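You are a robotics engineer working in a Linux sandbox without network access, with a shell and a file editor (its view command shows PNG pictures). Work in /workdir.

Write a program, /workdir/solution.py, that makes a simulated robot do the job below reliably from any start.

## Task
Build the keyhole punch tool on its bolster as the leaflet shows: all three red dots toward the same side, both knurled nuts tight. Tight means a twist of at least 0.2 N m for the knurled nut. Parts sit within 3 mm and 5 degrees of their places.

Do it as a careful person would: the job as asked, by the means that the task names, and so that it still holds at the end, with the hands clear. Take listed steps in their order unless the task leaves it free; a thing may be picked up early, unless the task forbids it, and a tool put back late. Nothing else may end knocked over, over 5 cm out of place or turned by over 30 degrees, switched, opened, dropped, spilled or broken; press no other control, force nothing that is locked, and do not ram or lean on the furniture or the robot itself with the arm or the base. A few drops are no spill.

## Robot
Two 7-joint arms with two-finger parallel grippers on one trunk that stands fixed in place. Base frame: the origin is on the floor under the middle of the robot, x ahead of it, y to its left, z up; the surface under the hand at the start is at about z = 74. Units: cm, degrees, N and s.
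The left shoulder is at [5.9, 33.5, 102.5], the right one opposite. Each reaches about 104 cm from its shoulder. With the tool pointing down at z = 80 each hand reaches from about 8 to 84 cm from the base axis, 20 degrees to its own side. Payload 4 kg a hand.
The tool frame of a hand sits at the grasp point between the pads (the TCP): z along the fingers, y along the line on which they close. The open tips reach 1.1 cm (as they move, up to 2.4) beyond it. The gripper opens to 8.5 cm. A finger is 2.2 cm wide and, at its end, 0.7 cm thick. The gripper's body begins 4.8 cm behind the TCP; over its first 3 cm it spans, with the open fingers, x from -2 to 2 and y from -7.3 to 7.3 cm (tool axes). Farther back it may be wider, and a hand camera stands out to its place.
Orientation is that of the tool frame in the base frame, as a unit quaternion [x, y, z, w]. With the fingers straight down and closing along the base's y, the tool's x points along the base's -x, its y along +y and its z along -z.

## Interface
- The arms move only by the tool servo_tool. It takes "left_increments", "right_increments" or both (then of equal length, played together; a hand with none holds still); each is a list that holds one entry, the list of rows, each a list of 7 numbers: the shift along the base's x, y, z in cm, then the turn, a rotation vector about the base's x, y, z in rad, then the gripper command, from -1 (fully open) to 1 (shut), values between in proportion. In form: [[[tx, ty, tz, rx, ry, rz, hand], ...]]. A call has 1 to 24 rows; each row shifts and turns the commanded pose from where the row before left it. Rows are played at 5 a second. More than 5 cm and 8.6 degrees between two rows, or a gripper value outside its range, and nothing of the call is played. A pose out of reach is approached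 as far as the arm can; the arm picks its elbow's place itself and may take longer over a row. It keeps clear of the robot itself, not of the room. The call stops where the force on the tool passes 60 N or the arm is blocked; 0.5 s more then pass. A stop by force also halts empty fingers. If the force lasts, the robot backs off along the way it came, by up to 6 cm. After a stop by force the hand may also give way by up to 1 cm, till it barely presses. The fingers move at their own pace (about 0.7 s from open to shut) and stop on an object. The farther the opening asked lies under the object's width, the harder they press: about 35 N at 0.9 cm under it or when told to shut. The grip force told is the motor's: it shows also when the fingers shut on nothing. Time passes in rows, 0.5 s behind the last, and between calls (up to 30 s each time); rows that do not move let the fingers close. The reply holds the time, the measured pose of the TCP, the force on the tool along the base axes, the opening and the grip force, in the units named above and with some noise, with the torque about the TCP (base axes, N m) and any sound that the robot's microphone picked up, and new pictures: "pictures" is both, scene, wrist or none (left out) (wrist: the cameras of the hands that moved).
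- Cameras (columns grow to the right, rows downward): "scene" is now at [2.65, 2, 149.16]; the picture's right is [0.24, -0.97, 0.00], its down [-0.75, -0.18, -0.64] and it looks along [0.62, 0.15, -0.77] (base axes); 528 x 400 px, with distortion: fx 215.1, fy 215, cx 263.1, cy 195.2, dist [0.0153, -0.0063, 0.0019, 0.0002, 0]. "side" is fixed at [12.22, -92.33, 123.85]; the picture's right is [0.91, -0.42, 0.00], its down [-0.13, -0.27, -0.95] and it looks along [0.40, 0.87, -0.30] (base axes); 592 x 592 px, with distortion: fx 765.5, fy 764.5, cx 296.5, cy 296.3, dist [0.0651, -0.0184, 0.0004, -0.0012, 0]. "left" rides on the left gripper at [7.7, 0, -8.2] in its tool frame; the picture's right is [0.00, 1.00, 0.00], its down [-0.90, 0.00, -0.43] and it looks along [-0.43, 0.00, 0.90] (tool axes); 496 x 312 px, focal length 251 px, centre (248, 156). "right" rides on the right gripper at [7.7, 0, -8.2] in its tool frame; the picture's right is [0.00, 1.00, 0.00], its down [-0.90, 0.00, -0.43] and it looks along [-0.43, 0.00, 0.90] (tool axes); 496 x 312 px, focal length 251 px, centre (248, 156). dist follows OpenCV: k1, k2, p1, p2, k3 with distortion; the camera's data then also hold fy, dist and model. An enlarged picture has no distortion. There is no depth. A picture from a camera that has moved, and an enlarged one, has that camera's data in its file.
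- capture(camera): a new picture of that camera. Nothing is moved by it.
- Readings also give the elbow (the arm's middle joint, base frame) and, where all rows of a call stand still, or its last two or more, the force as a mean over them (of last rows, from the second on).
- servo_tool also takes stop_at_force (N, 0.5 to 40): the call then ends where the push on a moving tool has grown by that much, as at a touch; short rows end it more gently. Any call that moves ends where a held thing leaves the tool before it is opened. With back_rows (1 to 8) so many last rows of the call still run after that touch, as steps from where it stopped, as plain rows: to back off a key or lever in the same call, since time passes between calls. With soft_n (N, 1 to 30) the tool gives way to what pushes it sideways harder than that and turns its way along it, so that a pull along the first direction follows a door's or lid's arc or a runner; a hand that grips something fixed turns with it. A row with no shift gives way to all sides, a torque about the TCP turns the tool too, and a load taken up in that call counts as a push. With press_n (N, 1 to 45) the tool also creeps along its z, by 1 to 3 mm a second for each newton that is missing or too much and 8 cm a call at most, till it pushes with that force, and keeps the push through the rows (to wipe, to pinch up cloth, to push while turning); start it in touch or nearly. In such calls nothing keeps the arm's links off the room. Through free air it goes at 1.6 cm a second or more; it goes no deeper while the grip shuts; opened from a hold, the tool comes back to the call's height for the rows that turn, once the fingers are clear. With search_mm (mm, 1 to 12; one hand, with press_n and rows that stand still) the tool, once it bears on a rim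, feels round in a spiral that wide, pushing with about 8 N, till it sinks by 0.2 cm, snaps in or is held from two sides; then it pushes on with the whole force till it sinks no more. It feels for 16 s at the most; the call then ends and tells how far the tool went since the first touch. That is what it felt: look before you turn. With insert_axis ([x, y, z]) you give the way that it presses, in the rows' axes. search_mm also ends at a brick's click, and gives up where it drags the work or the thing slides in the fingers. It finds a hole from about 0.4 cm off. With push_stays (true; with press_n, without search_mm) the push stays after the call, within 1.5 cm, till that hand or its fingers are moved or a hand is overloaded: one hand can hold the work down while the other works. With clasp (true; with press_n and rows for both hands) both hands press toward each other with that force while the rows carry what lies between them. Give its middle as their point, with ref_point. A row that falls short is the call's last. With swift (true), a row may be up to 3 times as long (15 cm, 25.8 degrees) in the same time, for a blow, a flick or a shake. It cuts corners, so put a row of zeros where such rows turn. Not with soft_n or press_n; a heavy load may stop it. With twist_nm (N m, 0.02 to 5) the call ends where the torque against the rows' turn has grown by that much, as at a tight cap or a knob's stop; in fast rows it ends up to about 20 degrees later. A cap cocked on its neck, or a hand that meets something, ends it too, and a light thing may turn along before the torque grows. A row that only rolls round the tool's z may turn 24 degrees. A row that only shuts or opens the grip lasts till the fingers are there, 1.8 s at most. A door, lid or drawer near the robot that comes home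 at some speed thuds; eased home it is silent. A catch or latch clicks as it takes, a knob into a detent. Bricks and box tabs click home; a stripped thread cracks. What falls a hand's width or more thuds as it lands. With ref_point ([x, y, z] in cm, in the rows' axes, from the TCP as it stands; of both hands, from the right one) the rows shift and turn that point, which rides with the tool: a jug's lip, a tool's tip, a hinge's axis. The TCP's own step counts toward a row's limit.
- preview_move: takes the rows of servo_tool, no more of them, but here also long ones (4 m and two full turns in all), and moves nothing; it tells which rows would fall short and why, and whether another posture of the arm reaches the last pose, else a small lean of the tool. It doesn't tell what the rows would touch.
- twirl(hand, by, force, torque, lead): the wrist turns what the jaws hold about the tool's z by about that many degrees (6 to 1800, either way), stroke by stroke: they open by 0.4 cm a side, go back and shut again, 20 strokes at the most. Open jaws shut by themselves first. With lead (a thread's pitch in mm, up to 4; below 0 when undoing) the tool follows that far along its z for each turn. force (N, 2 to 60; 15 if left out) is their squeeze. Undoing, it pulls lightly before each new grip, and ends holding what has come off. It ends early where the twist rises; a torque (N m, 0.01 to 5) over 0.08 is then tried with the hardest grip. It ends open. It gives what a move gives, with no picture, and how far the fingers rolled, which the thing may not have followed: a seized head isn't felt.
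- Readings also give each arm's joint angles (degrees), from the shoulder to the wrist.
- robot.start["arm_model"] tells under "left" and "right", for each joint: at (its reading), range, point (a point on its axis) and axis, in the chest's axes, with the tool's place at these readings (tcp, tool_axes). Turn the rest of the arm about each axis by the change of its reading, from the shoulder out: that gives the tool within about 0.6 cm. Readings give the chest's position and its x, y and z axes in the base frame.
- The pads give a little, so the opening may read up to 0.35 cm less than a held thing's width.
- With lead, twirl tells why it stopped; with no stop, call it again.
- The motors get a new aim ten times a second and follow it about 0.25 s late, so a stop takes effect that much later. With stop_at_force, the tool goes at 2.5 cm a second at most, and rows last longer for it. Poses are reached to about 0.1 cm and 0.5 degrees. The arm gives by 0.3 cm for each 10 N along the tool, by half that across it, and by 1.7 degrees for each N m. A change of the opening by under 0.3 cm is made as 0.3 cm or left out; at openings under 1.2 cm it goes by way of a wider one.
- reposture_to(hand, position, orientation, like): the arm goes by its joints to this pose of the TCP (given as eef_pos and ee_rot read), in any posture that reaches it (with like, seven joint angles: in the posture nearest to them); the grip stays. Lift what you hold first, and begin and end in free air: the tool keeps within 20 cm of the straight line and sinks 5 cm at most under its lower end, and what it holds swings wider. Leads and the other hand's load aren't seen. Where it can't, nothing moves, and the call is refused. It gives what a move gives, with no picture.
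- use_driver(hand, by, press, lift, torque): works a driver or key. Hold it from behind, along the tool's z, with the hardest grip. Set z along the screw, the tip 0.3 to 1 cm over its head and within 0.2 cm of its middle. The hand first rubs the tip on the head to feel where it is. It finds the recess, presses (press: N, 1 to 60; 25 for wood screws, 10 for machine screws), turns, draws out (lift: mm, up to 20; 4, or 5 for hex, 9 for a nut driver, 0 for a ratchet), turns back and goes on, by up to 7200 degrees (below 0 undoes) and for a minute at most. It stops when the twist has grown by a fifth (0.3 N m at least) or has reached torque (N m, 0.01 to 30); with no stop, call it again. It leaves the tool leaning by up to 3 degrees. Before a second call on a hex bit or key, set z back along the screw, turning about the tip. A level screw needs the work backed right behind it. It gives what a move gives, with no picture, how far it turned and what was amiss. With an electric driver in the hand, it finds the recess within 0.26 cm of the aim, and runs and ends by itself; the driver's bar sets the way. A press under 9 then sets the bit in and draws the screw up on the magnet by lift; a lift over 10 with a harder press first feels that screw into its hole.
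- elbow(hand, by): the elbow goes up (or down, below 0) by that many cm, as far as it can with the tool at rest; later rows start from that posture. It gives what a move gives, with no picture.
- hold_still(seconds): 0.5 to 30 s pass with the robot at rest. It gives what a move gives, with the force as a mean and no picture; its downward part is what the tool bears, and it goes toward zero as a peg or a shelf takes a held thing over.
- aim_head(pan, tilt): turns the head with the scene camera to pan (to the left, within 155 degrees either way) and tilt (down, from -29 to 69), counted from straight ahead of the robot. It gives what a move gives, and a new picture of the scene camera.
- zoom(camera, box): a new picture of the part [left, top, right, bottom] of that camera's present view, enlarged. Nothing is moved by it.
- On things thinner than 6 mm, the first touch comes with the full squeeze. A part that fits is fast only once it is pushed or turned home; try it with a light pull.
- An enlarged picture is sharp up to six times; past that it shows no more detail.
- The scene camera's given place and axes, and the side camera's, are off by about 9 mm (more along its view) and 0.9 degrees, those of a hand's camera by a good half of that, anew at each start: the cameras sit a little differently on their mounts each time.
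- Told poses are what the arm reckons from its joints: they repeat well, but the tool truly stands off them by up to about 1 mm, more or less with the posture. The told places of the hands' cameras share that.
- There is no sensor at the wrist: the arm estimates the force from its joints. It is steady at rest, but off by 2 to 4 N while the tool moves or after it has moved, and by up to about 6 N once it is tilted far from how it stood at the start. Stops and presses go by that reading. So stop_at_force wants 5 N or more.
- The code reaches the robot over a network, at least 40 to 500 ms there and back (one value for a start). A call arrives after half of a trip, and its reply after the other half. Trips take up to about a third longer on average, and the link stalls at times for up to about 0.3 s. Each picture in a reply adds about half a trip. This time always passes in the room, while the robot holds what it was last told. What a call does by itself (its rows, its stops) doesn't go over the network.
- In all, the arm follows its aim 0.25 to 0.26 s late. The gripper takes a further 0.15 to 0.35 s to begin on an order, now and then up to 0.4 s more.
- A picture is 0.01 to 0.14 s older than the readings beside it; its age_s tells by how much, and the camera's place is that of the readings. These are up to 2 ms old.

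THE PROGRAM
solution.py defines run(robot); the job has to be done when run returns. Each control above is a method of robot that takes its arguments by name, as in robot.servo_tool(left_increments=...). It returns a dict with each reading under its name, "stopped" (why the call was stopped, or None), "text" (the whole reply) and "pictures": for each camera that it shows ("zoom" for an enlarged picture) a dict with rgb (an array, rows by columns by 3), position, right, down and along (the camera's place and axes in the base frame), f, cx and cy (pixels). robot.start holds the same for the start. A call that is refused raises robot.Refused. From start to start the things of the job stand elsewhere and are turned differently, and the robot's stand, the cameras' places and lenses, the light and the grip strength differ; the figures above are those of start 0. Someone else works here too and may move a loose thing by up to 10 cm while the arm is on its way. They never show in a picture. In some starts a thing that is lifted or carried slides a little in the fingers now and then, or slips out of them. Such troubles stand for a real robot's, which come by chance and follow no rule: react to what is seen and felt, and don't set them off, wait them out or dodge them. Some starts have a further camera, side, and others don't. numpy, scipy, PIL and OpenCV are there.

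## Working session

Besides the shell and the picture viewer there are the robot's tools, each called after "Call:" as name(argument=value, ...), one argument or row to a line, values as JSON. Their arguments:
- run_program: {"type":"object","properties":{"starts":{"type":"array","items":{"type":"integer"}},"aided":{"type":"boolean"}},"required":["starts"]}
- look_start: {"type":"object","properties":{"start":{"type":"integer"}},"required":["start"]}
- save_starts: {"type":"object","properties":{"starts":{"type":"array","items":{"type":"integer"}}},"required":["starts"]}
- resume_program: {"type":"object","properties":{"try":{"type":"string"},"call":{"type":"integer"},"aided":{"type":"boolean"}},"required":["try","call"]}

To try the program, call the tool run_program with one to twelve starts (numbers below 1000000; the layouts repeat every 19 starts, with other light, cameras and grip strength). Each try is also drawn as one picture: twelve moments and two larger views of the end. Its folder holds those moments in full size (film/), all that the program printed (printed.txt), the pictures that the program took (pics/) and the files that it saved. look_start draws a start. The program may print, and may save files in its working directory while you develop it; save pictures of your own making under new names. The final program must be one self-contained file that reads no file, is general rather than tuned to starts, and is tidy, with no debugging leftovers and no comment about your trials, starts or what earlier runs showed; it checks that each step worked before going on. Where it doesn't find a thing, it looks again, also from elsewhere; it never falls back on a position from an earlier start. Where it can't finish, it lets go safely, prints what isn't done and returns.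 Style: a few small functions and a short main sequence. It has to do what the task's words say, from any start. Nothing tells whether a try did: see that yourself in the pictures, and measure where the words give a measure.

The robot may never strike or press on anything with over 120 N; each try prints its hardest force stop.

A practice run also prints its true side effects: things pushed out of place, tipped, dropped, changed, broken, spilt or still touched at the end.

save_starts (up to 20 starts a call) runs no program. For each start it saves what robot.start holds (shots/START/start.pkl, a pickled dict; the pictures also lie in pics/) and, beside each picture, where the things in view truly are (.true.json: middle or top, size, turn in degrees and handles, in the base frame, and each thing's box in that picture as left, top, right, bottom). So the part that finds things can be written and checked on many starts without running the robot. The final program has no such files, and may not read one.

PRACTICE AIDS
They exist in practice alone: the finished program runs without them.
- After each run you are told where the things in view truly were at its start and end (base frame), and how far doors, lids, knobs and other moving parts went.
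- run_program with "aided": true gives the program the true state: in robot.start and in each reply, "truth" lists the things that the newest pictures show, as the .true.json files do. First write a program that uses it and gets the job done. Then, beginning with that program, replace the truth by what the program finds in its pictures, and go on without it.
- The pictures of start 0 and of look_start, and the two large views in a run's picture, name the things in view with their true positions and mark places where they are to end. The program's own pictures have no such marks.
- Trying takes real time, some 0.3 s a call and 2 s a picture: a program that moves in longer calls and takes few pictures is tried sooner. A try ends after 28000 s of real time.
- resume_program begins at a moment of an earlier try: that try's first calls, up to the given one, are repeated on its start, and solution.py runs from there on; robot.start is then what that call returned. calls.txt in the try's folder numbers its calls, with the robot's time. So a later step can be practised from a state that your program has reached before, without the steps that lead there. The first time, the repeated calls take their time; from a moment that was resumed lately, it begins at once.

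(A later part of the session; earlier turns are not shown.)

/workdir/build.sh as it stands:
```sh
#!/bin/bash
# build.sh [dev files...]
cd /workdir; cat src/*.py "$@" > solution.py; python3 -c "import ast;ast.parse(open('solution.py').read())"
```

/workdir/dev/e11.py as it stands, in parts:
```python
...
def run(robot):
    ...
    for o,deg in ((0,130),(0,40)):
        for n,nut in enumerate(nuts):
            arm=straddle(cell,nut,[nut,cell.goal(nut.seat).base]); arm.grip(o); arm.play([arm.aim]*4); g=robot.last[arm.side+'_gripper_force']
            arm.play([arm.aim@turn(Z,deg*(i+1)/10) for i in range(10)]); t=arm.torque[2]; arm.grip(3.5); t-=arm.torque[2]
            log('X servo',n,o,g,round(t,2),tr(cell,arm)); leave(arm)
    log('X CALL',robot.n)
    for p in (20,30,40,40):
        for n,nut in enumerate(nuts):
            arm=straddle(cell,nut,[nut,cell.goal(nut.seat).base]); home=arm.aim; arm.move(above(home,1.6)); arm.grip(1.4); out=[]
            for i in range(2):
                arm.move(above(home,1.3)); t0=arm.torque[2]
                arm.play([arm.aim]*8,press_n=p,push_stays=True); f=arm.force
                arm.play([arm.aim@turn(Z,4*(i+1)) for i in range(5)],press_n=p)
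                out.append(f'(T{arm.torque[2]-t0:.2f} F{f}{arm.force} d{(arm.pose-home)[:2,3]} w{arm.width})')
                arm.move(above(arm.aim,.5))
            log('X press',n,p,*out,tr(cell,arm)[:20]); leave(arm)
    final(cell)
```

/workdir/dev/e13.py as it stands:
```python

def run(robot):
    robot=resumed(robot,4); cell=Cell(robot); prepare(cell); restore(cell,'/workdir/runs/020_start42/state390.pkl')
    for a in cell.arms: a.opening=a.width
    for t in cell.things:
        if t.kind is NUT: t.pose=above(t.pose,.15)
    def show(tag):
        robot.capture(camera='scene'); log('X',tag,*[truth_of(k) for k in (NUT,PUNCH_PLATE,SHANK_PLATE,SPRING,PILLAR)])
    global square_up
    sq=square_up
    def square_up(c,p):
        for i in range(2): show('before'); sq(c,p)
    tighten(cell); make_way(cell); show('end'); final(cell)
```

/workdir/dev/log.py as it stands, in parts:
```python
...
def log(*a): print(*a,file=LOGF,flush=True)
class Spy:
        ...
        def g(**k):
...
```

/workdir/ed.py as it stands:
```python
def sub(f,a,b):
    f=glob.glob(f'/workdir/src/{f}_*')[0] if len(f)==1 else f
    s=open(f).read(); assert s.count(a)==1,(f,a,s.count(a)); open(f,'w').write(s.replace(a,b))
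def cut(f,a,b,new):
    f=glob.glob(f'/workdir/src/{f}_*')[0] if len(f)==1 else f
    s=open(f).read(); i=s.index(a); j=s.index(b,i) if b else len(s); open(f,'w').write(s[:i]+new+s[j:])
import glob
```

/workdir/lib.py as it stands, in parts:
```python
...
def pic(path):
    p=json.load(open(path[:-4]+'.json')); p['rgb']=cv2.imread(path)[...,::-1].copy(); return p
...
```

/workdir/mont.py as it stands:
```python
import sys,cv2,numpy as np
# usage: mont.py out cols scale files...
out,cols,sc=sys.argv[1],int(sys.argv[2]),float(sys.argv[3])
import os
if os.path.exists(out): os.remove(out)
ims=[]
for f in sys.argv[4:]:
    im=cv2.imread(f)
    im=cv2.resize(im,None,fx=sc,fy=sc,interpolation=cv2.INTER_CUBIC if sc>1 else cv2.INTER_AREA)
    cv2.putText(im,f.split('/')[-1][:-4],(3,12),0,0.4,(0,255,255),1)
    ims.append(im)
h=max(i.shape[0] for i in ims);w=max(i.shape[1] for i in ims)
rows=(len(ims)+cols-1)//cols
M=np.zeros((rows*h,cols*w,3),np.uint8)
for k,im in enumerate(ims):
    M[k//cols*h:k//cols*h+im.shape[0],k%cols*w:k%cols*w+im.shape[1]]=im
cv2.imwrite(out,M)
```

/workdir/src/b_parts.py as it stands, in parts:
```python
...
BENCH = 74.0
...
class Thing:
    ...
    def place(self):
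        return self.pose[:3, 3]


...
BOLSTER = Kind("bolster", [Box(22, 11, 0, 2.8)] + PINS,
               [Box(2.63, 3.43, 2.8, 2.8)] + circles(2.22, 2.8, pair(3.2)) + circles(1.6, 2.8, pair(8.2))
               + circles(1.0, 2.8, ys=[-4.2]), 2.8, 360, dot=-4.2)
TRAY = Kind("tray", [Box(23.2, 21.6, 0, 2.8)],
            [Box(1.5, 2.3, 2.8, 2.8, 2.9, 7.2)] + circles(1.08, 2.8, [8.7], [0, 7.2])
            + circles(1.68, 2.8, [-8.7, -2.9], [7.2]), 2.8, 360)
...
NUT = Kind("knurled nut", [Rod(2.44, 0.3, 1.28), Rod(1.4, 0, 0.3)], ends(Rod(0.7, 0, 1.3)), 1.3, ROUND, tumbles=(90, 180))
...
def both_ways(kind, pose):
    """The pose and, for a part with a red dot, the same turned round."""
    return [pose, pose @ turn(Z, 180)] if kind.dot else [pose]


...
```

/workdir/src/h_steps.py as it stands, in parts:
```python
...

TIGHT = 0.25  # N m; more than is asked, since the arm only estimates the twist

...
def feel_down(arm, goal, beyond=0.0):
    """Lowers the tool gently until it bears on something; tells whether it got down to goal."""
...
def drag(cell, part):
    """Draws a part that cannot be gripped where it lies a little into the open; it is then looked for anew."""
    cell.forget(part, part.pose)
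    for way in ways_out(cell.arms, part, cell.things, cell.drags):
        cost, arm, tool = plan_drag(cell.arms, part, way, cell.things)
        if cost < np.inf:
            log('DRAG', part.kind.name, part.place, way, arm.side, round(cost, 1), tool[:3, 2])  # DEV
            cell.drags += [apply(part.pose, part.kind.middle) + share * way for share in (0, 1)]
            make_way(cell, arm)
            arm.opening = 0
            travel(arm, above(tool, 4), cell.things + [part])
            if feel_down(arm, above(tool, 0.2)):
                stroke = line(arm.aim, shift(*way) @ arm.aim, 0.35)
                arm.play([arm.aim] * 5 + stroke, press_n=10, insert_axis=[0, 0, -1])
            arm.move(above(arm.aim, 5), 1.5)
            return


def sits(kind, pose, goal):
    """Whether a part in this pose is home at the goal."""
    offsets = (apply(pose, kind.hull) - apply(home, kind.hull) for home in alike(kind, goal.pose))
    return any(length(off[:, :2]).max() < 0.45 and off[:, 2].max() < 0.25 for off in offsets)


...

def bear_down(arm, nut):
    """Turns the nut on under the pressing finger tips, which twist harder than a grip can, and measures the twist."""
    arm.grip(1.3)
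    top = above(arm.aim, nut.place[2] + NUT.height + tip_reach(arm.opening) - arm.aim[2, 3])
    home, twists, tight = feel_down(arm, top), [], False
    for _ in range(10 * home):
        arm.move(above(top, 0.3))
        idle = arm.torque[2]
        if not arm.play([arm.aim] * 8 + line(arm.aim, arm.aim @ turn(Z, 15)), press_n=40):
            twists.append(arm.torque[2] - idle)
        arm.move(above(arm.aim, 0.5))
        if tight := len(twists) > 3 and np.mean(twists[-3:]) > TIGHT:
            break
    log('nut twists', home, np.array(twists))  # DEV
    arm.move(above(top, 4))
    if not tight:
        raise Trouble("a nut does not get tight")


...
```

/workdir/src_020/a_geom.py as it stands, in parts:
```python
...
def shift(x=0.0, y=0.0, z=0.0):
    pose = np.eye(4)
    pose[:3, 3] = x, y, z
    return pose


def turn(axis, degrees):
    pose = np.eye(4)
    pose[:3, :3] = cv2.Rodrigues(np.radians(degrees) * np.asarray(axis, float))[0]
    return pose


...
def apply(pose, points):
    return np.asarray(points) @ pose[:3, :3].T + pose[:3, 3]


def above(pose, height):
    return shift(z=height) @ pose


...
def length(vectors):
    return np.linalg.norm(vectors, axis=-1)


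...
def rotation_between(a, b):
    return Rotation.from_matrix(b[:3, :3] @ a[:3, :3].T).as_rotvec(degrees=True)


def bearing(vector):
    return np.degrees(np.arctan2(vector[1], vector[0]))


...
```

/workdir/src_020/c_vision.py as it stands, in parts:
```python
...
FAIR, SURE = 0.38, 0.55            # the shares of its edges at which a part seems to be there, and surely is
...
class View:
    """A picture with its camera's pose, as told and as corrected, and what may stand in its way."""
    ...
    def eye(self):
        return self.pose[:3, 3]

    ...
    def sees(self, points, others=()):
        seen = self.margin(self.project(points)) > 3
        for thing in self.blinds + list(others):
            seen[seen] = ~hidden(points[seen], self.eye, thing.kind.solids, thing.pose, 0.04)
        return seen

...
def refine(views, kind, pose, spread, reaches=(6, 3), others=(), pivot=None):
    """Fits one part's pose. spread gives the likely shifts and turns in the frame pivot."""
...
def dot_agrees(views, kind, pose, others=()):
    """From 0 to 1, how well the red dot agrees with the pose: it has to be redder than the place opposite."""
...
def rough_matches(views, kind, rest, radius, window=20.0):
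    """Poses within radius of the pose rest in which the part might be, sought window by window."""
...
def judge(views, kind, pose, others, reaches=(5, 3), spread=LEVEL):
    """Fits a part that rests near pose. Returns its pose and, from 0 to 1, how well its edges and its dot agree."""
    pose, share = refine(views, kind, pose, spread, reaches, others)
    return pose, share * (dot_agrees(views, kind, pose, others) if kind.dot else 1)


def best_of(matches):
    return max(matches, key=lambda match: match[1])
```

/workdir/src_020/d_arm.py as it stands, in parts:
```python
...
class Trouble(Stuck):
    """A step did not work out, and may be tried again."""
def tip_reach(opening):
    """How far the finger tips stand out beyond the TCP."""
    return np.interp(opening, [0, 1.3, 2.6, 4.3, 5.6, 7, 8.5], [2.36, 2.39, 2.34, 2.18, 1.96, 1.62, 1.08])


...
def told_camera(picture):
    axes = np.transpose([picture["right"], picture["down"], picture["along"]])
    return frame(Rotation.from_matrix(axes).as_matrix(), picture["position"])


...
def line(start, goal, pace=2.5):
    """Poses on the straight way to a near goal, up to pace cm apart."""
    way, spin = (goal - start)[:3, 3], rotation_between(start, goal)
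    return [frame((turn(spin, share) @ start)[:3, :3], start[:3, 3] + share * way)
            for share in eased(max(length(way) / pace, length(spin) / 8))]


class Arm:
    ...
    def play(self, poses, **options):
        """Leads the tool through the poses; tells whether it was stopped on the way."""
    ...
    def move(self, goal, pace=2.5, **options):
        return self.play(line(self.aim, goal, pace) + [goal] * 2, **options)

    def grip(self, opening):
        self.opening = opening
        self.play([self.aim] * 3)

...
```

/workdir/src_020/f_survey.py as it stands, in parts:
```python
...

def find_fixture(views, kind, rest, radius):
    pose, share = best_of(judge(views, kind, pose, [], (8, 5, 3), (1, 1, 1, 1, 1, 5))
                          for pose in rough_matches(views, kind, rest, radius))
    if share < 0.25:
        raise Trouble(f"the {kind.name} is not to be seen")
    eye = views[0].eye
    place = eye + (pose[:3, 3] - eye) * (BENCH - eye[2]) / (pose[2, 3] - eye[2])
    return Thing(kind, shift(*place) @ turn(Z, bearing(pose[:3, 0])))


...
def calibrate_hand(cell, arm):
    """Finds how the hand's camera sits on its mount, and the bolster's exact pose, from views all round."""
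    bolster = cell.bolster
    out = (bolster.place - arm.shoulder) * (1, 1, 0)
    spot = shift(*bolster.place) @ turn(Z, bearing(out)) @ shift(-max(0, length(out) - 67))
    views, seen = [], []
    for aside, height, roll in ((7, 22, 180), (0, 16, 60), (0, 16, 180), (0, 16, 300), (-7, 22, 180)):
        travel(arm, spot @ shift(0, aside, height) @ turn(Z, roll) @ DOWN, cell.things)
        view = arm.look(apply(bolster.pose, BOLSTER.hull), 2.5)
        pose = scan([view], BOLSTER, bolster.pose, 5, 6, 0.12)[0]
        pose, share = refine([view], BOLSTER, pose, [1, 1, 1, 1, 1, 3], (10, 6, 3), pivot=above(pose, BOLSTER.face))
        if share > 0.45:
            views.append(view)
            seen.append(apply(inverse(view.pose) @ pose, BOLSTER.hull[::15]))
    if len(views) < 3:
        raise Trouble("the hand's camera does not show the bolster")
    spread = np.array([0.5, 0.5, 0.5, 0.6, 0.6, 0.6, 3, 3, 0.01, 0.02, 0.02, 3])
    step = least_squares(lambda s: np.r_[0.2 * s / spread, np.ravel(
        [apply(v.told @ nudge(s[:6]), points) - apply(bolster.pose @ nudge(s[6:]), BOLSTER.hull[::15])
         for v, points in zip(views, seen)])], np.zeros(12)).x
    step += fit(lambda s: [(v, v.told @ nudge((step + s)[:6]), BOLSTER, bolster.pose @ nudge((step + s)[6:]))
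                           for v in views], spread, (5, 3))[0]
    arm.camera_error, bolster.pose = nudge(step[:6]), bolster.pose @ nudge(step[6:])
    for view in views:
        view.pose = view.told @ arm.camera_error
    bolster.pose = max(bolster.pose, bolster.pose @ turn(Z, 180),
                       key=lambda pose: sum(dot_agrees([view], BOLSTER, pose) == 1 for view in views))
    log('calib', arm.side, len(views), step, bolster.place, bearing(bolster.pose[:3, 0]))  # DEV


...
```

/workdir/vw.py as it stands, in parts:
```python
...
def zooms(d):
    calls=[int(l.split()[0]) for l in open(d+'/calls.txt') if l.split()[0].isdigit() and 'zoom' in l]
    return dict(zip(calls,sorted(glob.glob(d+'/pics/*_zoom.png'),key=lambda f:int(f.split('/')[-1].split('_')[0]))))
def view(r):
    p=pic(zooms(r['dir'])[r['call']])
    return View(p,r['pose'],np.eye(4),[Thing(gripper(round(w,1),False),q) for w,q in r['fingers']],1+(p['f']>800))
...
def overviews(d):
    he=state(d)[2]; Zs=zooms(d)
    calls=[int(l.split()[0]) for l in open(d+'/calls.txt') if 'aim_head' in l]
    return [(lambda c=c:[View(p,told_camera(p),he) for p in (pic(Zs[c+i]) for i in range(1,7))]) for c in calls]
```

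```bash
cd /workdir; sed -n 52,75p runs/034*/log.txt | cut -c1-170; grep -h -A2 'search_mm' runs/020_start4[0-3]/log.txt | cut -c1-260 | head -16; grep -h -A1 "'press_n': 10" runs/01[78]*/log.txt | cut -c1-160 | head -8
```

```text
base [ 0.07 -0.12 -0.01  0.   -0.   -0.08] 0.76
   [v004 call 45]
  #46 t1318 servo l12 {'stop_at_force': 8} p[58.09, 4.17, 86.97] F[-0.9, 0.2, 0.8] T[0.19, -0.02, 0.08] w3.4 
  #47 t1362 twirl l0 {'by': 540.0, 'lead': 1.0, 'force': 60, 'torque': 0.4} p[57.96, 4.26, 86.99] F[-0.7, 1.3, -0.4] T[0.05, 0.05, 0.05] w3.76 fingers rolled: 540.0 | str
nut [58.   4.3 84.2] left 540.0 None
  #48 t1363 servo l6  p[58.01, 4.26, 89.93] F[-1.0, 0.9, -0.1] T[-0.02, -0.05, -0.08] w3.76 
  #49 t1368 servo l24  p[57.97, 4.23, 89.97] F[0.8, -0.4, 0.4] T[0.15, 0.23, 0.09] w3.76 
  #50 t1370 servo l5  p[58.06, 4.17, 89.85] F[0.0, -0.7, -1.7] T[0.2, 0.02, -0.09] w3.76 
  #51 t1372 servo l3  p[58.05, 4.16, 89.85] F[-0.2, -0.9, -2.0] T[0.23, 0.01, -0.1] w1.28 
  #52 t1374 servo l9 {'stop_at_force': 8} p[58.05, 4.17, 87.93] F[-1.0, 1.4, 1.9] T[0.06, 0.11, -0.04] w1.24 
  #53 t1376 servo l5  p[58.06, 4.14, 88.11] F[-0.6, 1.4, -2.0] T[0.06, 0.15, -0.05] w1.28 
  #54 t1378 servo l12 {'press_n': 40} p[58.21, 3.97, 87.92] F[-9.7, 6.0, 41.0] T[0.25, 0.69, 0.09] w1.36 
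  #55 t1380 servo l5  p[58.25, 3.99, 87.92] F[-6.6, 5.0, 33.7] T[0.37, 0.52, -0.15] w1.33 
  #56 t1382 servo l6  p[58.37, 4.1, 87.91] F[-5.7, 1.7, 34.9] T[0.33, 0.09, -0.22] w1.33 
  #57 t1385 servo l12 {'press_n': 40} p[58.38, 3.95, 87.91] F[-5.6, 3.0, 40.3] T[0.03, 0.31, 0.25] w1.33 
  #58 t1386 servo l5  p[58.37, 3.99, 87.91] F[-1.7, 0.5, 33.7] T[0.0, 0.31, 0.06] w1.28 
  #59 t1388 servo l6  p[58.39, 4.17, 87.91] F[4.0, -1.3, 34.1] T[0.34, 0.26, -0.27] w1.36 
  #60 t1391 servo l12 {'press_n': 40} p[58.31, 4.01, 87.92] F[0.2, 0.1, 40.8] T[0.17, 0.49, 0.2] w1.36 
  #61 t1392 servo l5  p[58.31, 4.03, 87.92] F[2.6, -1.8, 33.3] T[0.24, 0.33, 0.16] w1.33 
  #62 t1394 servo l6  p[58.33, 4.16, 87.9] F[5.7, -2.8, 35.1] T[0.22, 0.06, -0.29] w1.33 
  #63 t1397 servo l12 {'press_n': 40} p[58.25, 4.09, 87.92] F[2.6, -1.9, 39.3] T[-0.05, 0.24, 0.22] w1.36 
  #64 t1399 servo l5  p[58.24, 4.1, 87.92] F[5.1, -3.9, 31.8] T[-0.02, 0.12, 0.18] w1.33 
nut twists True [0.14 0.47 0.47 0.51]
  #65 t1400 servo l6  p[57.17, 4.86, 88.76] F[0.7, 1.7, 1.3] T[-0.03, 0.14, -0.13] w1.28 
  #278 t622 servo l3 {'press_n': 12, 'search_mm': 2, 'insert_axis': [0, 0, -1]} p[58.06, 4.41, 87.46] F[1.8, -1.6, 4.6] T[0.05, -0.22, -0.25] w2.48 the left tool went since the first touch: [-0.06, -0.02, -0.05]
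searched [ 0.02 -0.08 -0.06]
home [ 0.02 -0.08 -0.06]
--
  #295 t644 servo l3 {'press_n': 12, 'search_mm': 2, 'insert_axis': [0, 0, -1]} p[58.01, 9.81, 85.7] F[-0.7, -0.9, -1.2] T[0.15, -0.04, 0.04] w4.4 the left tool went since the first touch: [0.05, 0.31, -0.71] | stopped in row 3 (left hand): it sank and bears a
searched [ 0.06  0.3  -0.07]
home [ 0.06  0.3  -0.07]
--
  #367 t1028 servo l3 {'press_n': 12, 'search_mm': 2, 'insert_axis': [0, 0, -1]} p[57.93, 4.61, 87.56] F[1.5, 0.2, 0.4] T[-0.21, -0.03, -0.09] w2.47 the left tool went since the first touch: [-0.1, 0.05, -0.51] | stopped in row 3 (left hand): it sank and bears
searched [-0.11  0.11 -0.03]
home [-0.11  0.11 -0.03]
  #215 t590 servo l12 {'press_n': 10, 'insert_axis': [0, 0, -1]} p[71.38, 2.12, 77.07] F[-0.3, 2.2, 0.8] T[-0.31, 0.15, -0.03] w0.0 
  #216 t592 servo l8  p[71.44, 2.18, 82.01] F[-0.2, 0.6, 0.6] T[-0.13, 0.19, -0.11] w0.0 
--
  #233 t670 servo l12 {'press_n': 10, 'insert_axis': [0, 0, -1]} p[71.64, 7.05, 77.96] F[-0.6, 0.2, 9.1] T[-0.13, -0.13, -0.07] w0.0 
  #234 t672 servo l8  p[71.45, 7.2, 82.19] F[-2.3, 1.0, -0.2] T[-0.11, -0.19, -0.1] w0.0 
--
  #251 t747 servo l12 {'press_n': 10, 'insert_axis': [0, 0, -1]} p[72.03, 7.01, 78.11] F[-0.3, -0.5, 10.0] T[-0.04, 0.03, -0.02] w0.0 
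  #252 t750 servo l8  p[71.76, 7.11, 82.28] F[0.2, -1.1, -0.6] T[0.1, 0.0, -0.12] w0.0 
```

```bash
cd /workdir; python3 - <<'E'
from ed import *
sub('d','''    def grip(self, opening):''','''    def push(self, poses, force):
        """Presses down while the tool follows the poses, then lifts off; returns the twist met, if it got through."""
        idle = self.torque[2]
        stopped = self.play([self.aim] * 8 + poses, press_n=force, insert_axis=[0, 0, -1])
        twist = self.torque[2] - idle
        self.move(above(self.aim, 5), 1.5)
        self.aim = self.pose
        return None if stopped else twist

    def grip(self, opening):''')
cut('h','''            if feel_down(arm, above(tool, 0.2)):''','''            return


def sits''','''            if feel_down(arm, above(tool, 0.2)):
                arm.push(line(arm.aim, shift(*way) @ arm.aim, 0.35), 10)
            arm.move(above(arm.aim, 3), 1.5)
''')
cut('h','def bear_down','def square_up','''def bear_down(arm, nut):
    """Turns the nut on under the pressing finger tips, which twist harder than a grip can, and measures the twist."""
    arm.grip(1.3)
    top = above(arm.aim, nut.place[2] + NUT.height + tip_reach(arm.opening) - arm.aim[2, 3])
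    home, twists, tight = feel_down(arm, top), [], False
    for _ in range(12 * home):
        arm.move(above(top, 0.3))
        twist = arm.push(line(arm.aim, arm.aim @ turn(Z, 15)), 45)
        twists += [twist] * (twist is not None)
        if tight := len(twists) >= 4 and np.mean(twists[-4:]) > TIGHT:
            break
    log('nut twists', home, np.array(twists))  # DEV
    arm.move(above(top, 4))
    if not tight:
        raise Trouble("a nut does not get tight")


''')
sub('h','TIGHT = 0.25','TIGHT = 0.23')
sub('dev/e13.py','range(2)','range(1)')
E
./build.sh dev/log.py dev/e13.py
```

```text
(no output)
```

Call:
resume_program(
  try="020_start42",
  call=390,
  aided=true,
)

```text
start 42: the program ran to its end; ended at 1440 s after 81 calls; force stops 0; side effects: none; picture: runs/035_start42/film.png
truly, at the start (base frame, cm): keyhole die middle [54.9, -20.6, 77.9], turned -97.0 degrees; keyhole punch middle [83.8, -14.2, 76.5], turned -116.0 degrees; stripper plate middle [47.0, 33.0, 74.4], turned 121.0 degrees; punch plate middle [61.8, 32.7, 75.9], turned 105.0 degrees; shank plate middle [75.9, 44.7, 75.9], turned -97.0 degrees; guide pillar middle [70.5, -10.8, 79.0], turned -97.0 degrees; round die middle [56.2, -9.1, 77.9], turned -97.0 degrees; stock guide middle [73.6, 28.6, 74.5], turned 144.0 degrees; die spring middle [63.4, -9.9, 78.3], turned -97.0 degrees; round punch middle [42.8, -2.4, 76.5], turned -18.0 degrees; guide pillar middle [69.9, -16.5, 79.0], turned -97.0 degrees; round die middle [55.6, -14.8, 77.9], turned -97.0 degrees; stock guide middle [70.5, 9.2, 74.5], turned -45.0 degrees; die spring middle [62.7, -15.7, 78.3], turned -97.0 degrees; round punch middle [38.7, -12.7, 76.5], turned 119.0 degrees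; knurled nut middle [54.2, -26.4, 77.4], turned -97.0 degrees
truly, at the end (base frame, cm): keyhole die middle [58.0, 9.5, 76.5], turned -90.0 degrees; keyhole punch middle [58.0, 9.5, 80.9], turned -90.0 degrees; stripper plate middle [58.0, 9.5, 78.3], turned 90.0 degrees; punch plate middle [58.0, 9.5, 83.6], turned 90.0 degrees; shank plate middle [58.0, 9.6, 85.3], turned 90.0 degrees; guide pillar middle [58.0, 17.7, 79.1], turned -77.0 degrees; stock guide middle [58.0, 14.7, 77.3], turned 90.0 degrees; die spring middle [58.1, 17.8, 80.2], turned -75.0 degrees; round punch middle [58.0, 12.7, 80.9], turned -49.0 degrees; guide pillar middle [58.0, 1.3, 79.1], turned -77.0 degrees; stock guide middle [58.0, 4.3, 77.3], turned -90.0 degrees; die spring middle [58.1, 1.3, 80.2], turned -94.0 degrees; round punch middle [58.0, 6.3, 80.9], turned 104.0 degrees; knurled nut middle [58.0, 4.3, 84.8], turned -87.0 degrees; knurled nut middle [58.0, 14.7, 84.8], turned 62.0 degrees; bolt crank middle [54.5, -35.0, 74.8], turned -90.0 degrees
```

```bash
cd /workdir; grep -h -E '^(X|nut|base|TROU)' runs/035*/log.txt | cut -c1-330; grep -B1 -A1 press_n runs/035*/log.txt | cut -c1-190 | sed "s/, 'insert_axis': .0, 0, -1.//" | head -50
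```

```text
base [-0.01  0.19 -0.    0.01 -0.01 -0.07] 0.7
nut [58.   4.3 84.8] left 2160.0 None
base [ 0.03  0.17 -0.   -0.   -0.   -0.27] 0.76
nut [57.99 14.7  84.8 ] left 2160.0 None
base [-0.04  0.07  0.   -0.   -0.   -0.12] 0.78
nut [57.99 14.7  84.2 ] left 540.0 None
nut twists True [0.31 0.28 0.33 0.24]
base [-0.01  0.07  0.01 -0.   -0.01 -0.56] 0.76
nut [58.   4.3 84.2] left 540.0 None
nut twists True [0.27 0.18 0.26 0.27]
X before [([58.1, 4.3, 84.8], 0, -87.0), ([58.1, 14.7, 84.8], 0, 61.0)] [([58.1, 9.5, 83.6], 0, 90.0)] [([58.2, 9.5, 85.3], 0, 90.0)] [([58.2, 17.7, 80.2], 0, -76.0), ([58.1, 1.3, 80.2], 0, -94.0)] [([58.1, 17.7, 79.1], 1, -77.0), ([58.0, 1.3, 79.1], 0, -77.0)]
base [ 0.16  0.02  0.01  0.    0.   -0.32] 0.87
base [ 0.04  0.05  0.01  0.   -0.   -0.03] 0.94
X end [([58.0, 4.3, 84.8], 0, -87.0), ([58.0, 14.7, 84.8], 0, 62.0)] [([58.0, 9.5, 83.6], 0, 90.0)] [([58.0, 9.6, 85.3], 0, 90.0)] [([58.1, 17.8, 80.2], 0, -75.0), ([58.1, 1.3, 80.2], 0, -94.0)] [([58.0, 17.7, 79.1], 1, -77.0), ([58.0, 1.3, 79.1], 0, -77.0)]
  #31 t1285 servo l5  p[57.99, 14.75, 88.11] F[-0.2, 0.0, -0.2] T[0.18, 0.05, -0.1] w1.33 
  #32 t1288 servo l12 {'press_n': 45} p[58.07, 14.71, 87.89] F[-12.0, 5.5, 45.7] T[0.24, 0.65, 0.21] w1.39 
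  #33 t1290 servo l8  p[57.99, 14.76, 90.12] F[0.4, 0.2, -0.8] T[0.2, 0.08, -0.11] w1.33 
  #34 t1292 servo l6  p[57.96, 14.78, 88.19] F[0.2, 0.1, 1.0] T[0.11, 0.09, 0.01] w1.33 
  #35 t1294 servo l12 {'press_n': 45} p[58.07, 14.54, 87.87] F[-10.6, 4.0, 46.7] T[0.04, 0.64, 0.29] w1.51 
  #36 t1296 servo l8  p[57.93, 14.78, 89.64] F[0.2, -0.4, 0.8] T[0.3, 0.07, -0.08] w1.33 stopped in row 5 (left hand): the held thing left the tool
  #37 t1298 servo l6  p[57.93, 14.77, 88.14] F[0.6, 0.4, 1.6] T[0.23, 0.04, -0.09] w1.33 
  #38 t1300 servo l12 {'press_n': 45} p[58.17, 14.63, 87.91] F[-9.2, 5.3, 45.0] T[-0.04, 0.46, 0.24] w1.45 
  #39 t1303 servo l8  p[57.95, 14.77, 90.12] F[-0.4, 1.6, -0.9] T[-0.11, 0.11, -0.1] w1.33 
  #40 t1304 servo l6  p[58.01, 14.76, 88.21] F[0.0, 1.2, 3.4] T[0.13, 0.17, 0.04] w1.33 
  #41 t1308 servo l12 {'press_n': 45} p[58.24, 14.56, 87.92] F[-8.9, 5.1, 42.2] T[0.04, 0.52, 0.28] w1.45 
  #42 t1310 servo l8  p[57.98, 14.77, 90.2] F[-0.7, 2.1, -0.6] T[-0.14, -0.08, -0.19] w1.33 
--
  #54 t1382 servo l5  p[58.02, 4.34, 88.1] F[-1.1, -1.2, 1.7] T[0.32, -0.1, -0.11] w1.24 
  #55 t1385 servo l12 {'press_n': 45} p[58.2, 4.19, 87.91] F[-9.7, 6.4, 44.7] T[0.13, 0.32, 0.16] w1.36 
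  #56 t1387 servo l8  p[57.94, 4.33, 89.95] F[-0.4, 1.2, -0.1] T[0.1, 0.14, -0.05] w1.28 
  #57 t1389 servo l6  p[58.05, 4.39, 88.14] F[-1.8, -0.2, 1.0] T[0.3, -0.27, -0.05] w1.24 
  #58 t1392 servo l12 {'press_n': 45} p[58.25, 4.17, 87.9] F[-10.4, 6.0, 44.0] T[0.23, 0.55, 0.13] w1.36 
  #59 t1394 servo l8  p[58.01, 4.38, 89.86] F[-1.0, 0.3, -0.9] T[0.13, 0.05, -0.1] w1.28 
  #60 t1396 servo l6  p[58.02, 4.42, 88.19] F[-1.6, 0.4, 0.5] T[0.25, -0.34, 0.07] w1.24 
  #61 t1399 servo l12 {'press_n': 45} p[58.24, 4.13, 87.92] F[-10.0, 5.7, 42.7] T[0.08, 0.4, 0.33] w1.33 
  #62 t1401 servo l8  p[58.04, 4.39, 89.91] F[-0.1, 1.5, 0.6] T[-0.11, 0.11, -0.11] w1.24 
  #63 t1402 servo l6  p[57.97, 4.37, 88.22] F[-0.3, 0.8, 0.7] T[0.0, 0.08, -0.01] w1.24 
  #64 t1405 servo l12 {'press_n': 45} p[58.21, 4.1, 87.92] F[-7.8, 5.2, 43.6] T[0.05, 0.66, 0.26] w1.36 
  #65 t1408 servo l8  p[58.0, 4.39, 89.94] F[-1.3, 0.6, -1.7] T[0.02, -0.11, -0.18] w1.28 
```

```bash
cd /workdir && export OMP_NUM_THREADS=1; python3 - <<'E'
from ed import *
sub('h','TIGHT = 0.23  # N m; more than is asked, since the arm only estimates the twist','TIGHT = 0.2  # N m')
sub('h','arm.grip(1.3)','arm.grip(1.4)')
E
cat lib.py | head -20; sed -n 1,40p runs/020_start38/log.txt | grep -v '^  #' | cut -c1-200; cat > n3.py <<'E'
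from vw import *
d='runs/020_start38'; Zs=zooms(d); calls=[int(l.split()[0]) for l in open(d+'/calls.txt') if 'aim_head' in l]
for c in calls[:3]:
    V=[View(p,told_camera(p),np.eye(4)) for p in (pic(Zs[c+i]) for i in range(1,7))]
    R=[(g,)+judge(V,BOLSTER,g,[],(8,5,3),(1,1,1,1,1,5)) for g in rough_matches(V,BOLSTER,shift(58,0,BENCH),35)]
    print(c,*[f'{g[:2,3].round()}->{p[:3,3].round()}{bearing(p[:3,0]):.0f} {s:.2f}' for g,p,s in sorted(R,key=lambda r:-r[2])[:5]])
print([Zs[calls[0]+i] for i in range(1,7)])
E
python3 n3.py; python3 mont.py /tmp/a.png 3 0.9 $(ls runs/020_start38/pics/*_zoom.png | head -6 | tac)
```

```text
import glob,pickle,json,time,sys,os
for _f in sorted(glob.glob('/workdir/src/*.py')): exec(compile(open(_f).read(),_f,'exec'))
np.set_printoptions(precision=2,suppress=True,linewidth=180)
def told(p):
    A=np.array([p['right'],p['down'],p['along']]).T; u,_,v=np.linalg.svd(A); return frame(u@v,p['position'])
def pic(path):
    p=json.load(open(path[:-4]+'.json')); p['rgb']=cv2.imread(path)[...,::-1].copy(); return p
def rgb(v): return (np.clip(cv2.cvtColor(v.lab/np.float32([1,1.5,1.5]),cv2.COLOR_Lab2BGR),0,1)*255).astype(np.uint8)
def draw(v,items,k=2,others=()):
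    im=cv2.resize(rgb(v),None,fx=k,fy=k)
    for kind,pose in items:
        P=apply(pose,outline(kind,pose,v.eye,3/v.scale(pose[:3,3]))[:,:3]); P=P[v.sees(P,others)]
        for a in v.project(P): cv2.circle(im,tuple(np.round((a+.5)*k-.5).astype(int).tolist()),0 if k<2 else 1,(0,255,0),-1)
    return im
def log(*a): pass
def snap(*a): pass
def truth_of(k): return ''
TROUBLE the hand's camera does not show the bolster cpu4
TROUBLE the hand's camera does not show the bolster cpu8
calib left 5 [-0.05 -0.68  0.21 -0.12  0.01 -0.43  0.71 -0.75  0.    0.   -0.   -0.9 ] [68.  14.6 74. ] -89.95378032895114
calib right 5 [-0.01 -0.48 -0.31 -0.09 -0.13  0.39  0.06 -0.04 -0.   -0.   -0.    0.06] [67.95 14.54 74.  ] -89.89293814612199
found guide pillar [72.96 -2.51 74.3 ] -91 0.87
found guide pillar [72.86 -8.33 74.3 ] -91 0.74
3 [24. 24.]->[24. 24. 74.]-89 0.32 [67. 14.]->[68. 14. 73.]91 0.31 [67. 14.]->[68. 14. 73.]-89 0.30 [67. 11.]->[68. 11. 73.]-89 0.16 [67. 11.]->[68. 11. 73.]91 0.16
24 [24. 23.]->[24. 24. 74.]-89 0.32 [67. 14.]->[68. 14. 73.]91 0.31 [67. 14.]->[68. 14. 73.]-89 0.30 [67. 11.]->[68. 11. 73.]91 0.16 [67. 11.]->[68. 11. 73.]-89 0.16
45 [67. 14.]->[68. 14. 73.]91 0.32 [24. 23.]->[24. 24. 74.]-89 0.32 [67. 14.]->[68. 14. 73.]-89 0.29 [24. 23.]->[24. 24. 74.]91 0.17 [67. 11.]->[68. 11. 73.]-89 0.17
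['runs/020_start38/pics/006_zoom.png', 'runs/020_start38/pics/007_zoom.png', 'runs/020_start38/pics/008_zoom.png', 'runs/020_start38/pics/009_zoom.png', 'runs/020_start38/pics/010_zoom.png', 'runs/020_start38/pics/011_zoom.png']
```

View /tmp/a.png

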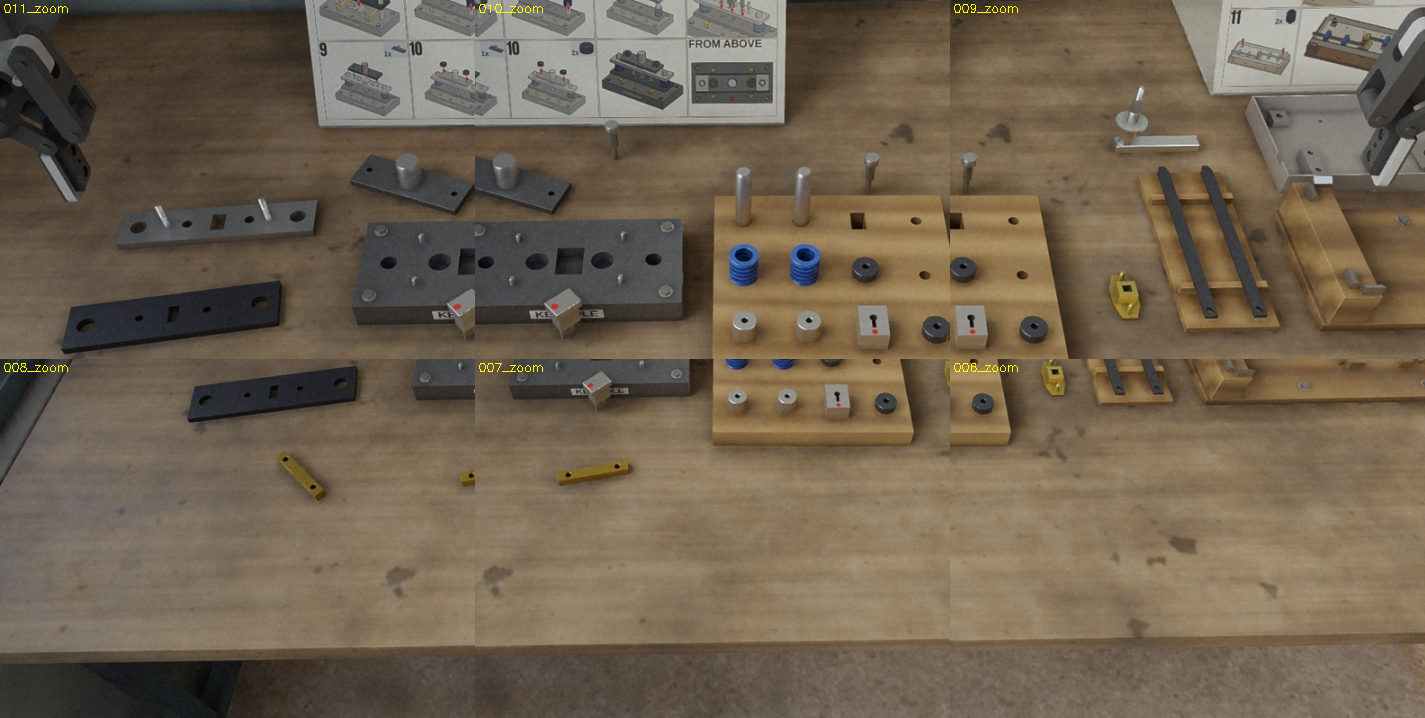

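```bash
cd /workdir && export OMP_NUM_THREADS=1; python3 - <<'E'
from ed import *
sub('f','''    pose, share = best_of(judge(views, kind, pose, [], (8, 5, 3), (1, 1, 1, 1, 1, 5))''','''    pose, share = best_of(refine(views, kind, pose, (1, 1, 1, 1, 1, 5), (8, 5, 3))''')
sub('f','''    bolster.pose = max(bolster.pose, bolster.pose @ turn(Z, 180),
                       key=lambda pose: sum(dot_agrees([view], BOLSTER, pose) == 1 for view in views))
''','''    bolster.pose, votes = best_of((pose, sum(dot_agrees([view], BOLSTER, pose) == 1 for view in views))
                                  for pose in both_ways(BOLSTER, bolster.pose))
    if not votes:
        raise Trouble("the bolster's red dot is not to be seen")
''')
sub('f',"log('calib', arm.side, len(views),","log('calib', arm.side, len(views), votes,")
E
cat > n3.py <<'E'
from vw import *
ds={int(d.split('start')[1]):d for d in sorted(glob.glob('runs/01[2567]_*')+glob.glob('runs/020_*'))}
for s,d in sorted(ds.items())[int(sys.argv[1])::2]:
    try: Zs=zooms(d); c=[int(l.split()[0]) for l in open(d+'/calls.txt') if 'aim_head' in l][0]; V=[View(p,told_camera(p),np.eye(4)) for p in (pic(Zs[c+i]) for i in range(1,7))]
    except Exception as e: continue
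    out=[]
    for kind,rad in ((BOLSTER,35),(TRAY,50)):
        R=sorted([refine(V,kind,g,(1,1,1,1,1,5),(8,5,3)) for g in rough_matches(V,kind,shift(58,0,BENCH),rad)],key=lambda r:-r[1])
        p,sh=R[0]; o=[r for r in R if length((r[0]-p)[:3,3])>2][0]; t=[r[1] for r in R if length((r[0]-p)[:3,3])<2 and length(rotation_between(p,r[0]))>20]
        out.append(f'{p[:2,3].round()}{bearing(p[:3,0]):.0f} {sh:.2f} / {o[0][:2,3].round()}{o[1]:.2f} turned {max(t+[0]):.2f}')
    print(s,*out,sep=' | ',flush=True)
E
python3 n3.py 0 > /tmp/o0 & python3 n3.py 1 > /tmp/o1; wait; sort -n /tmp/o0 /tmp/o1
```

```text
0 | [69. 14.]90 0.81 / [69. 11.]0.47 turned 0.81 | [ 67. -12.]-92 0.88 / [20. 47.]0.74 turned 0.47
1 | [66.  5.]-90 0.80 / [65.  1.]0.42 turned 0.79 | [ 69. -22.]-90 0.74 / [71.  5.]0.52 turned 0.00
2 | [58. -5.]-90 0.87 / [ 90. -26.]0.44 turned 0.85 | [ 62. -33.]-88 0.79 / [63. -5.]0.59 turned 0.00
3 | [57.  4.]-90 0.86 / [87. 14.]0.37 turned 0.83 | [ 60. -25.]80 0.54 / [ 55. -23.]0.49 turned 0.00
4 | [57.  8.]-90 0.87 / [93. 29.]0.46 turned 0.85 | [ 61. -20.]-97 0.86 / [95.  0.]0.47 turned 0.56
5 | [58.  3.]-90 0.81 / [ 92. -12.]0.39 turned 0.79 | [ 64. -22.]-83 0.79 / [63.  3.]0.47 turned 0.00
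6 | [58.  6.]-90 0.89 / [88. 28.]0.43 turned 0.87 | [ 60. -21.]-92 0.78 / [63.  6.]0.51 turned 0.00
7 | [64. 10.]-90 0.83 / [64.  4.]0.39 turned 0.82 | [ 59. -19.]-91 0.69 / [61. 10.]0.44 turned 0.00
8 | [58. 12.]-91 0.86 / [91. 29.]0.41 turned 0.84 | [ 65. -15.]-89 0.83 / [98.  1.]0.42 turned 0.48
9 | [59.  5.]-90 0.83 / [ 93. -12.]0.42 turned 0.81 | [ 67. -22.]-89 0.74 / [98. -8.]0.47 turned 0.00
10 | [63.  8.]-91 0.83 / [63.  6.]0.39 turned 0.82 | [ 63. -16.]-92 0.79 / [103.  -6.]0.43 turned 0.49
11 | [62.  1.]-90 0.88 / [63. -5.]0.35 turned 0.87 | [ 63. -28.]-88 0.71 / [70.  1.]0.50 turned 0.42
12 | [58.  4.]-90 0.83 / [ 90. -10.]0.40 turned 0.80 | [ 62. -23.]-90 0.74 / [104.  -6.]0.46 turned 0.43
13 | [64. -6.]-91 0.82 / [64. -9.]0.40 turned 0.80 | [ 67. -33.]-91 0.73 / [72. -6.]0.52 turned 0.00
14 | [55. -5.]-90 0.88 / [ 91. -25.]0.43 turned 0.86 | [ 62. -33.]-90 0.71 / [48. -5.]0.47 turned 0.00
15 | [58.  4.]-90 0.88 / [92. 25.]0.42 turned 0.86 | [ 55. -24.]-85 0.78 / [51.  4.]0.47 turned 0.00
16 | [59. 10.]-89 0.86 / [ 50. -15.]0.37 turned 0.84 | [ 59. -16.]-92 0.86 / [ 57. -16.]0.49 turned 0.57
17 | [59.  4.]-90 0.85 / [59.  1.]0.33 turned 0.83 | [ 68. -22.]-87 0.81 / [ 97. -10.]0.46 turned 0.00
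18 | [59.  3.]-91 0.87 / [59. -0.]0.36 turned 0.85 | [ 60. -24.]-90 0.79 / [64.  3.]0.52 turned 0.00
38 | [68. 14.]91 0.74 / [68. 11.]0.40 turned 0.73 | [ 66. -12.]-90 0.86 / [ 61. -11.]0.43 turned 0.47
39 | [64.  4.]-90 0.90 / [64.  0.]0.38 turned 0.89 | [ 67. -23.]-90 0.77 / [69.  4.]0.57 turned 0.00
40 | [58. -5.]-90 0.77 / [90.  8.]0.29 turned 0.75 | [ 62. -32.]-88 0.69 / [63. -5.]0.52 turned 0.00
41 | [58.  6.]-89 0.86 / [ 92. -16.]0.39 turned 0.84 | [ 59. -22.]-100 0.81 / [ 57. -22.]0.54 turned 0.00
42 | [57. 10.]-90 0.90 / [91. -3.]0.43 turned 0.88 | [ 61. -18.]-97 0.90 / [ 59. -18.]0.59 turned 0.00
43 | [59.  6.]-91 0.78 / [59.  3.]0.32 turned 0.76 | [ 64. -19.]-84 0.77 / [28. 19.]0.49 turned 0.00
44 | [60.  3.]-90 0.85 / [60. -0.]0.33 turned 0.83 | [ 63. -23.]-92 0.76 / [64.  3.]0.42 turned 0.46
45 | [65.  9.]-91 0.88 / [65.  6.]0.42 turned 0.87 | [ 60. -19.]-91 0.79 / [ 58. -19.]0.46 turned 0.00
46 | [58. 14.]-90 0.84 / [92. 31.]0.46 turned 0.81 | [ 65. -13.]-89 0.85 / [ 63. -13.]0.53 turned 0.00
47 | [57.  5.]-91 0.81 / [ 90. -13.]0.42 turned 0.79 | [ 65. -23.]-89 0.75 / [101.  -8.]0.48 turned 0.00
```

```bash
cd /workdir && export OMP_NUM_THREADS=1; python3 - <<'E'
from ed import *
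cut('f','def find_fixture','''        raise Trouble(f"the {kind.name} is not to be seen")''','''def find_fixture(views, kind, rest, radius):
    """A large block on the bench. Its outline tells little about its turn, so each quarter turn is tried."""
    guesses = [pose @ turn(Z, angle) for pose in rough_matches(views, kind, rest, radius)
               if np.any([view.sees(apply(pose, kind.hull)) for view in views], 0).mean() > 0.9
               for angle in range(0, 360, 90)]
    pose, share = best_of([(rest, 0)] + [refine(views, kind, pose, (1, 1, 1, 1, 1, 5), (8, 5, 3)) for pose in guesses])
    log('fixture', kind.name, pose[:3, 3], round(bearing(pose[:3, 0])), round(share, 2), len(guesses))  # DEV
    if share < FAIR:
''')
E
cat > n3.py <<'E'
from vw import *
import lib
ds={int(d.split('start')[1]):d for d in sorted(glob.glob('runs/01[2567]_*')+glob.glob('runs/020_*'))}
for s,d in sorted(ds.items())[int(sys.argv[1])::2]:
    Zs=zooms(d); cs=[int(l.split()[0]) for l in open(d+'/calls.txt') if 'aim_head' in l]; out=[]; lib.log=lambda *a: out.append(f'{a[2][:2].round()}{a[3]} {a[4]:.2f}')
    t=time.time(); V=[View(p,told_camera(p),np.eye(4)) for p in (pic(Zs[cs[0]+i]) for i in range(1,7))]
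    find_fixture(V,BOLSTER,shift(58,0,BENCH),35); find_fixture(V,TRAY,shift(58,0,BENCH),50)
    try: find_fixture(overviews(d)[3 if s==38 else 1](),TRAY,shift(58,0,BENCH),50)
    except IndexError: pass
    print(s,*out,round(time.time()-t),sep=' | ',flush=True)
E
python3 n3.py 0 > /tmp/o0 & python3 n3.py 1 > /tmp/o1; wait; sort -n /tmp/o0 /tmp/o1
```

```text
0 | [69. 14.]90 0.81 | [ 67. -12.]-92 0.88 | [ 66. -11.]-91 0.88 | 24
1 | [66.  5.]-90 0.80 | [ 69. -22.]-90 0.74 | [ 67. -22.]-90 0.72 | 23
2 | [58. -5.]-90 0.87 | [ 62. -33.]-88 0.79 | [ 62. -33.]-88 0.79 | 27
3 | [57.  4.]-90 0.86 | [ 56. -23.]170 0.60 | [ 59. -24.]-100 0.85 | 22
4 | [57.  8.]-90 0.87 | [ 61. -20.]-97 0.86 | [ 62. -19.]-97 0.87 | 24
5 | [58.  3.]-90 0.81 | [ 64. -22.]-83 0.79 | [ 64. -21.]-83 0.79 | 25
6 | [58.  6.]-90 0.89 | [ 60. -21.]-92 0.78 | [ 61. -22.]-92 0.78 | 26
7 | [64. 10.]-90 0.83 | [ 59. -19.]-91 0.69 | [ 58. -19.]-90 0.72 | 26
8 | [58. 12.]-91 0.86 | [ 65. -15.]-89 0.83 | [ 65. -13.]-88 0.83 | 22
9 | [59.  5.]-90 0.83 | [ 67. -22.]-89 0.74 | [ 66. -23.]-88 0.72 | 21
10 | [63.  8.]-91 0.83 | [ 63. -16.]-92 0.79 | [ 64. -15.]-90 0.79 | 23
11 | [62.  1.]-90 0.88 | [ 63. -28.]-88 0.71 | [ 63. -30.]-88 0.71 | 22
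12 | [58.  4.]-90 0.83 | [ 62. -23.]-90 0.74 | [ 62. -22.]-90 0.75 | 24
13 | [64. -6.]-91 0.82 | [ 67. -33.]-91 0.73 | [ 66. -32.]-90 0.71 | 25
14 | [55. -5.]-90 0.88 | [ 62. -33.]-90 0.71 | [ 64. -33.]-90 0.71 | 23
15 | [58.  4.]-90 0.88 | [ 55. -24.]-85 0.78 | [ 55. -24.]-86 0.78 | 21
16 | [59. 10.]-89 0.86 | [ 59. -16.]-92 0.86 | [ 58. -16.]-93 0.87 | 22
17 | [59.  4.]-90 0.85 | [ 68. -22.]-87 0.81 | [ 67. -22.]-87 0.80 | 22
18 | [59.  3.]-91 0.87 | [ 60. -24.]-90 0.79 | [ 59. -22.]-89 0.80 | 25
38 | [68. 14.]91 0.74 | [ 66. -12.]-90 0.86 | [ 66. -11.]-91 0.85 | 22
39 | [64.  4.]-90 0.90 | [ 67. -23.]-90 0.77 | [ 66. -22.]-90 0.78 | 25
40 | [58. -5.]-90 0.77 | [ 62. -32.]-88 0.69 | [ 62. -33.]-88 0.69 | 23
41 | [58.  6.]-89 0.86 | [ 59. -22.]-100 0.81 | [ 59. -24.]-100 0.82 | 23
42 | [57. 10.]-90 0.90 | [ 61. -18.]-97 0.90 | [ 62. -19.]-97 0.90 | 23
43 | [59.  6.]-91 0.78 | [ 64. -19.]-84 0.77 | [ 64. -20.]-83 0.77 | 21
44 | [60.  3.]-90 0.85 | [ 63. -23.]-92 0.76 | [ 61. -22.]-92 0.76 | 23
45 | [65.  9.]-91 0.88 | [ 60. -19.]-91 0.79 | [ 58. -19.]-90 0.79 | 22
46 | [58. 14.]-90 0.84 | [ 65. -13.]-89 0.85 | [ 65. -13.]-88 0.84 | 21
47 | [57.  5.]-91 0.81 | [ 65. -23.]-89 0.75 | [ 66. -23.]-88 0.74 | 23
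```

```bash
cd /workdir && export OMP_NUM_THREADS=1; cat > n4.py <<'E'
from vw import *
d=sorted(glob.glob('runs/01[2567]_start3'))[-1]; Zs=zooms(d); cs=[int(l.split()[0]) for l in open(d+'/calls.txt') if 'aim_head' in l]
V=[View(p,told_camera(p),np.eye(4)) for p in (pic(Zs[cs[0]+i]) for i in range(1,7))]
for w in (20,10):
  t=time.time(); G=[g for g in rough_matches(V,TRAY,shift(58,0,BENCH),50,w) if length(g[:2,3]-(59,-24))<6]; print(w,time.time()-t)
  for g in G:
    for R in ((8,5,3),(14,8,5,3)):
        print(g[:2,3],round(bearing(g[:3,0])),R,*[f'{p[:3,3].round(1)}{bearing(p[:3,0]):.0f} {s:.2f}' for p,s in (refine(V,TRAY,g@turn(Z,a),(1,1,1,1,1,5),R) for a in (0,90,180,270))])
E
python3 n4.py
```

```text
20 3.6349031925201416
[ 55.6  -23.13] -99 (8, 5, 3) [ 54.8 -23.5  74.7]-100 0.49 [ 56.3 -23.   72.8]-10 0.50 [ 55.  -23.5  74.5]80 0.53 [ 56.3 -23.   72.8]170 0.52
[ 55.6  -23.13] -99 (14, 8, 5, 3) [ 58.1 -24.2  71.3]-100 0.84 [ 56.3 -23.   72.8]-10 0.50 [ 54.9 -23.5  74.5]80 0.53 [ 56.3 -23.   72.8]170 0.52
[ 57.7  -24.03] 78 (8, 5, 3) [ 60.  -24.5  71.3]80 0.54 [ 56.3 -22.9  76.2]170 0.60 [ 58.3 -24.1  73.9]-100 0.44 [ 57.5 -24.   73.9]-10 0.36
[ 57.7  -24.03] 78 (14, 8, 5, 3) [ 60.  -24.5  71.3]80 0.54 [ 56.3 -22.9  76.2]170 0.60 [ 60.  -24.5  71.4]-100 0.50 [ 56.3 -22.9  76.2]-10 0.57
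10 8.161700010299683
[ 55.9 -23.3] -99 (8, 5, 3) [ 58.1 -24.2  71.3]-100 0.84 [ 54.5 -22.6  76.3]-10 0.51 [ 58.2 -24.2  71.3]80 0.77 [ 54.5 -22.6  76.2]170 0.52
[ 55.9 -23.3] -99 (14, 8, 5, 3) [ 58.1 -24.2  71.3]-100 0.84 [ 56.3 -23.   72.7]-10 0.50 [ 58.2 -24.2  71.3]80 0.77 [ 56.4 -23.   72.7]170 0.52
[ 57.7 -23.9] 78 (8, 5, 3) [ 60.  -24.5  71.3]80 0.54 [ 56.3 -22.9  76.2]170 0.60 [ 60.  -24.5  71.4]-100 0.50 [ 56.3 -22.9  76.2]-10 0.57
[ 57.7 -23.9] 78 (14, 8, 5, 3) [ 60.  -24.5  71.3]80 0.54 [ 56.3 -22.9  76.2]170 0.60 [ 60.  -24.5  71.4]-100 0.50 [ 56.3 -22.9  76.2]-10 0.57
```

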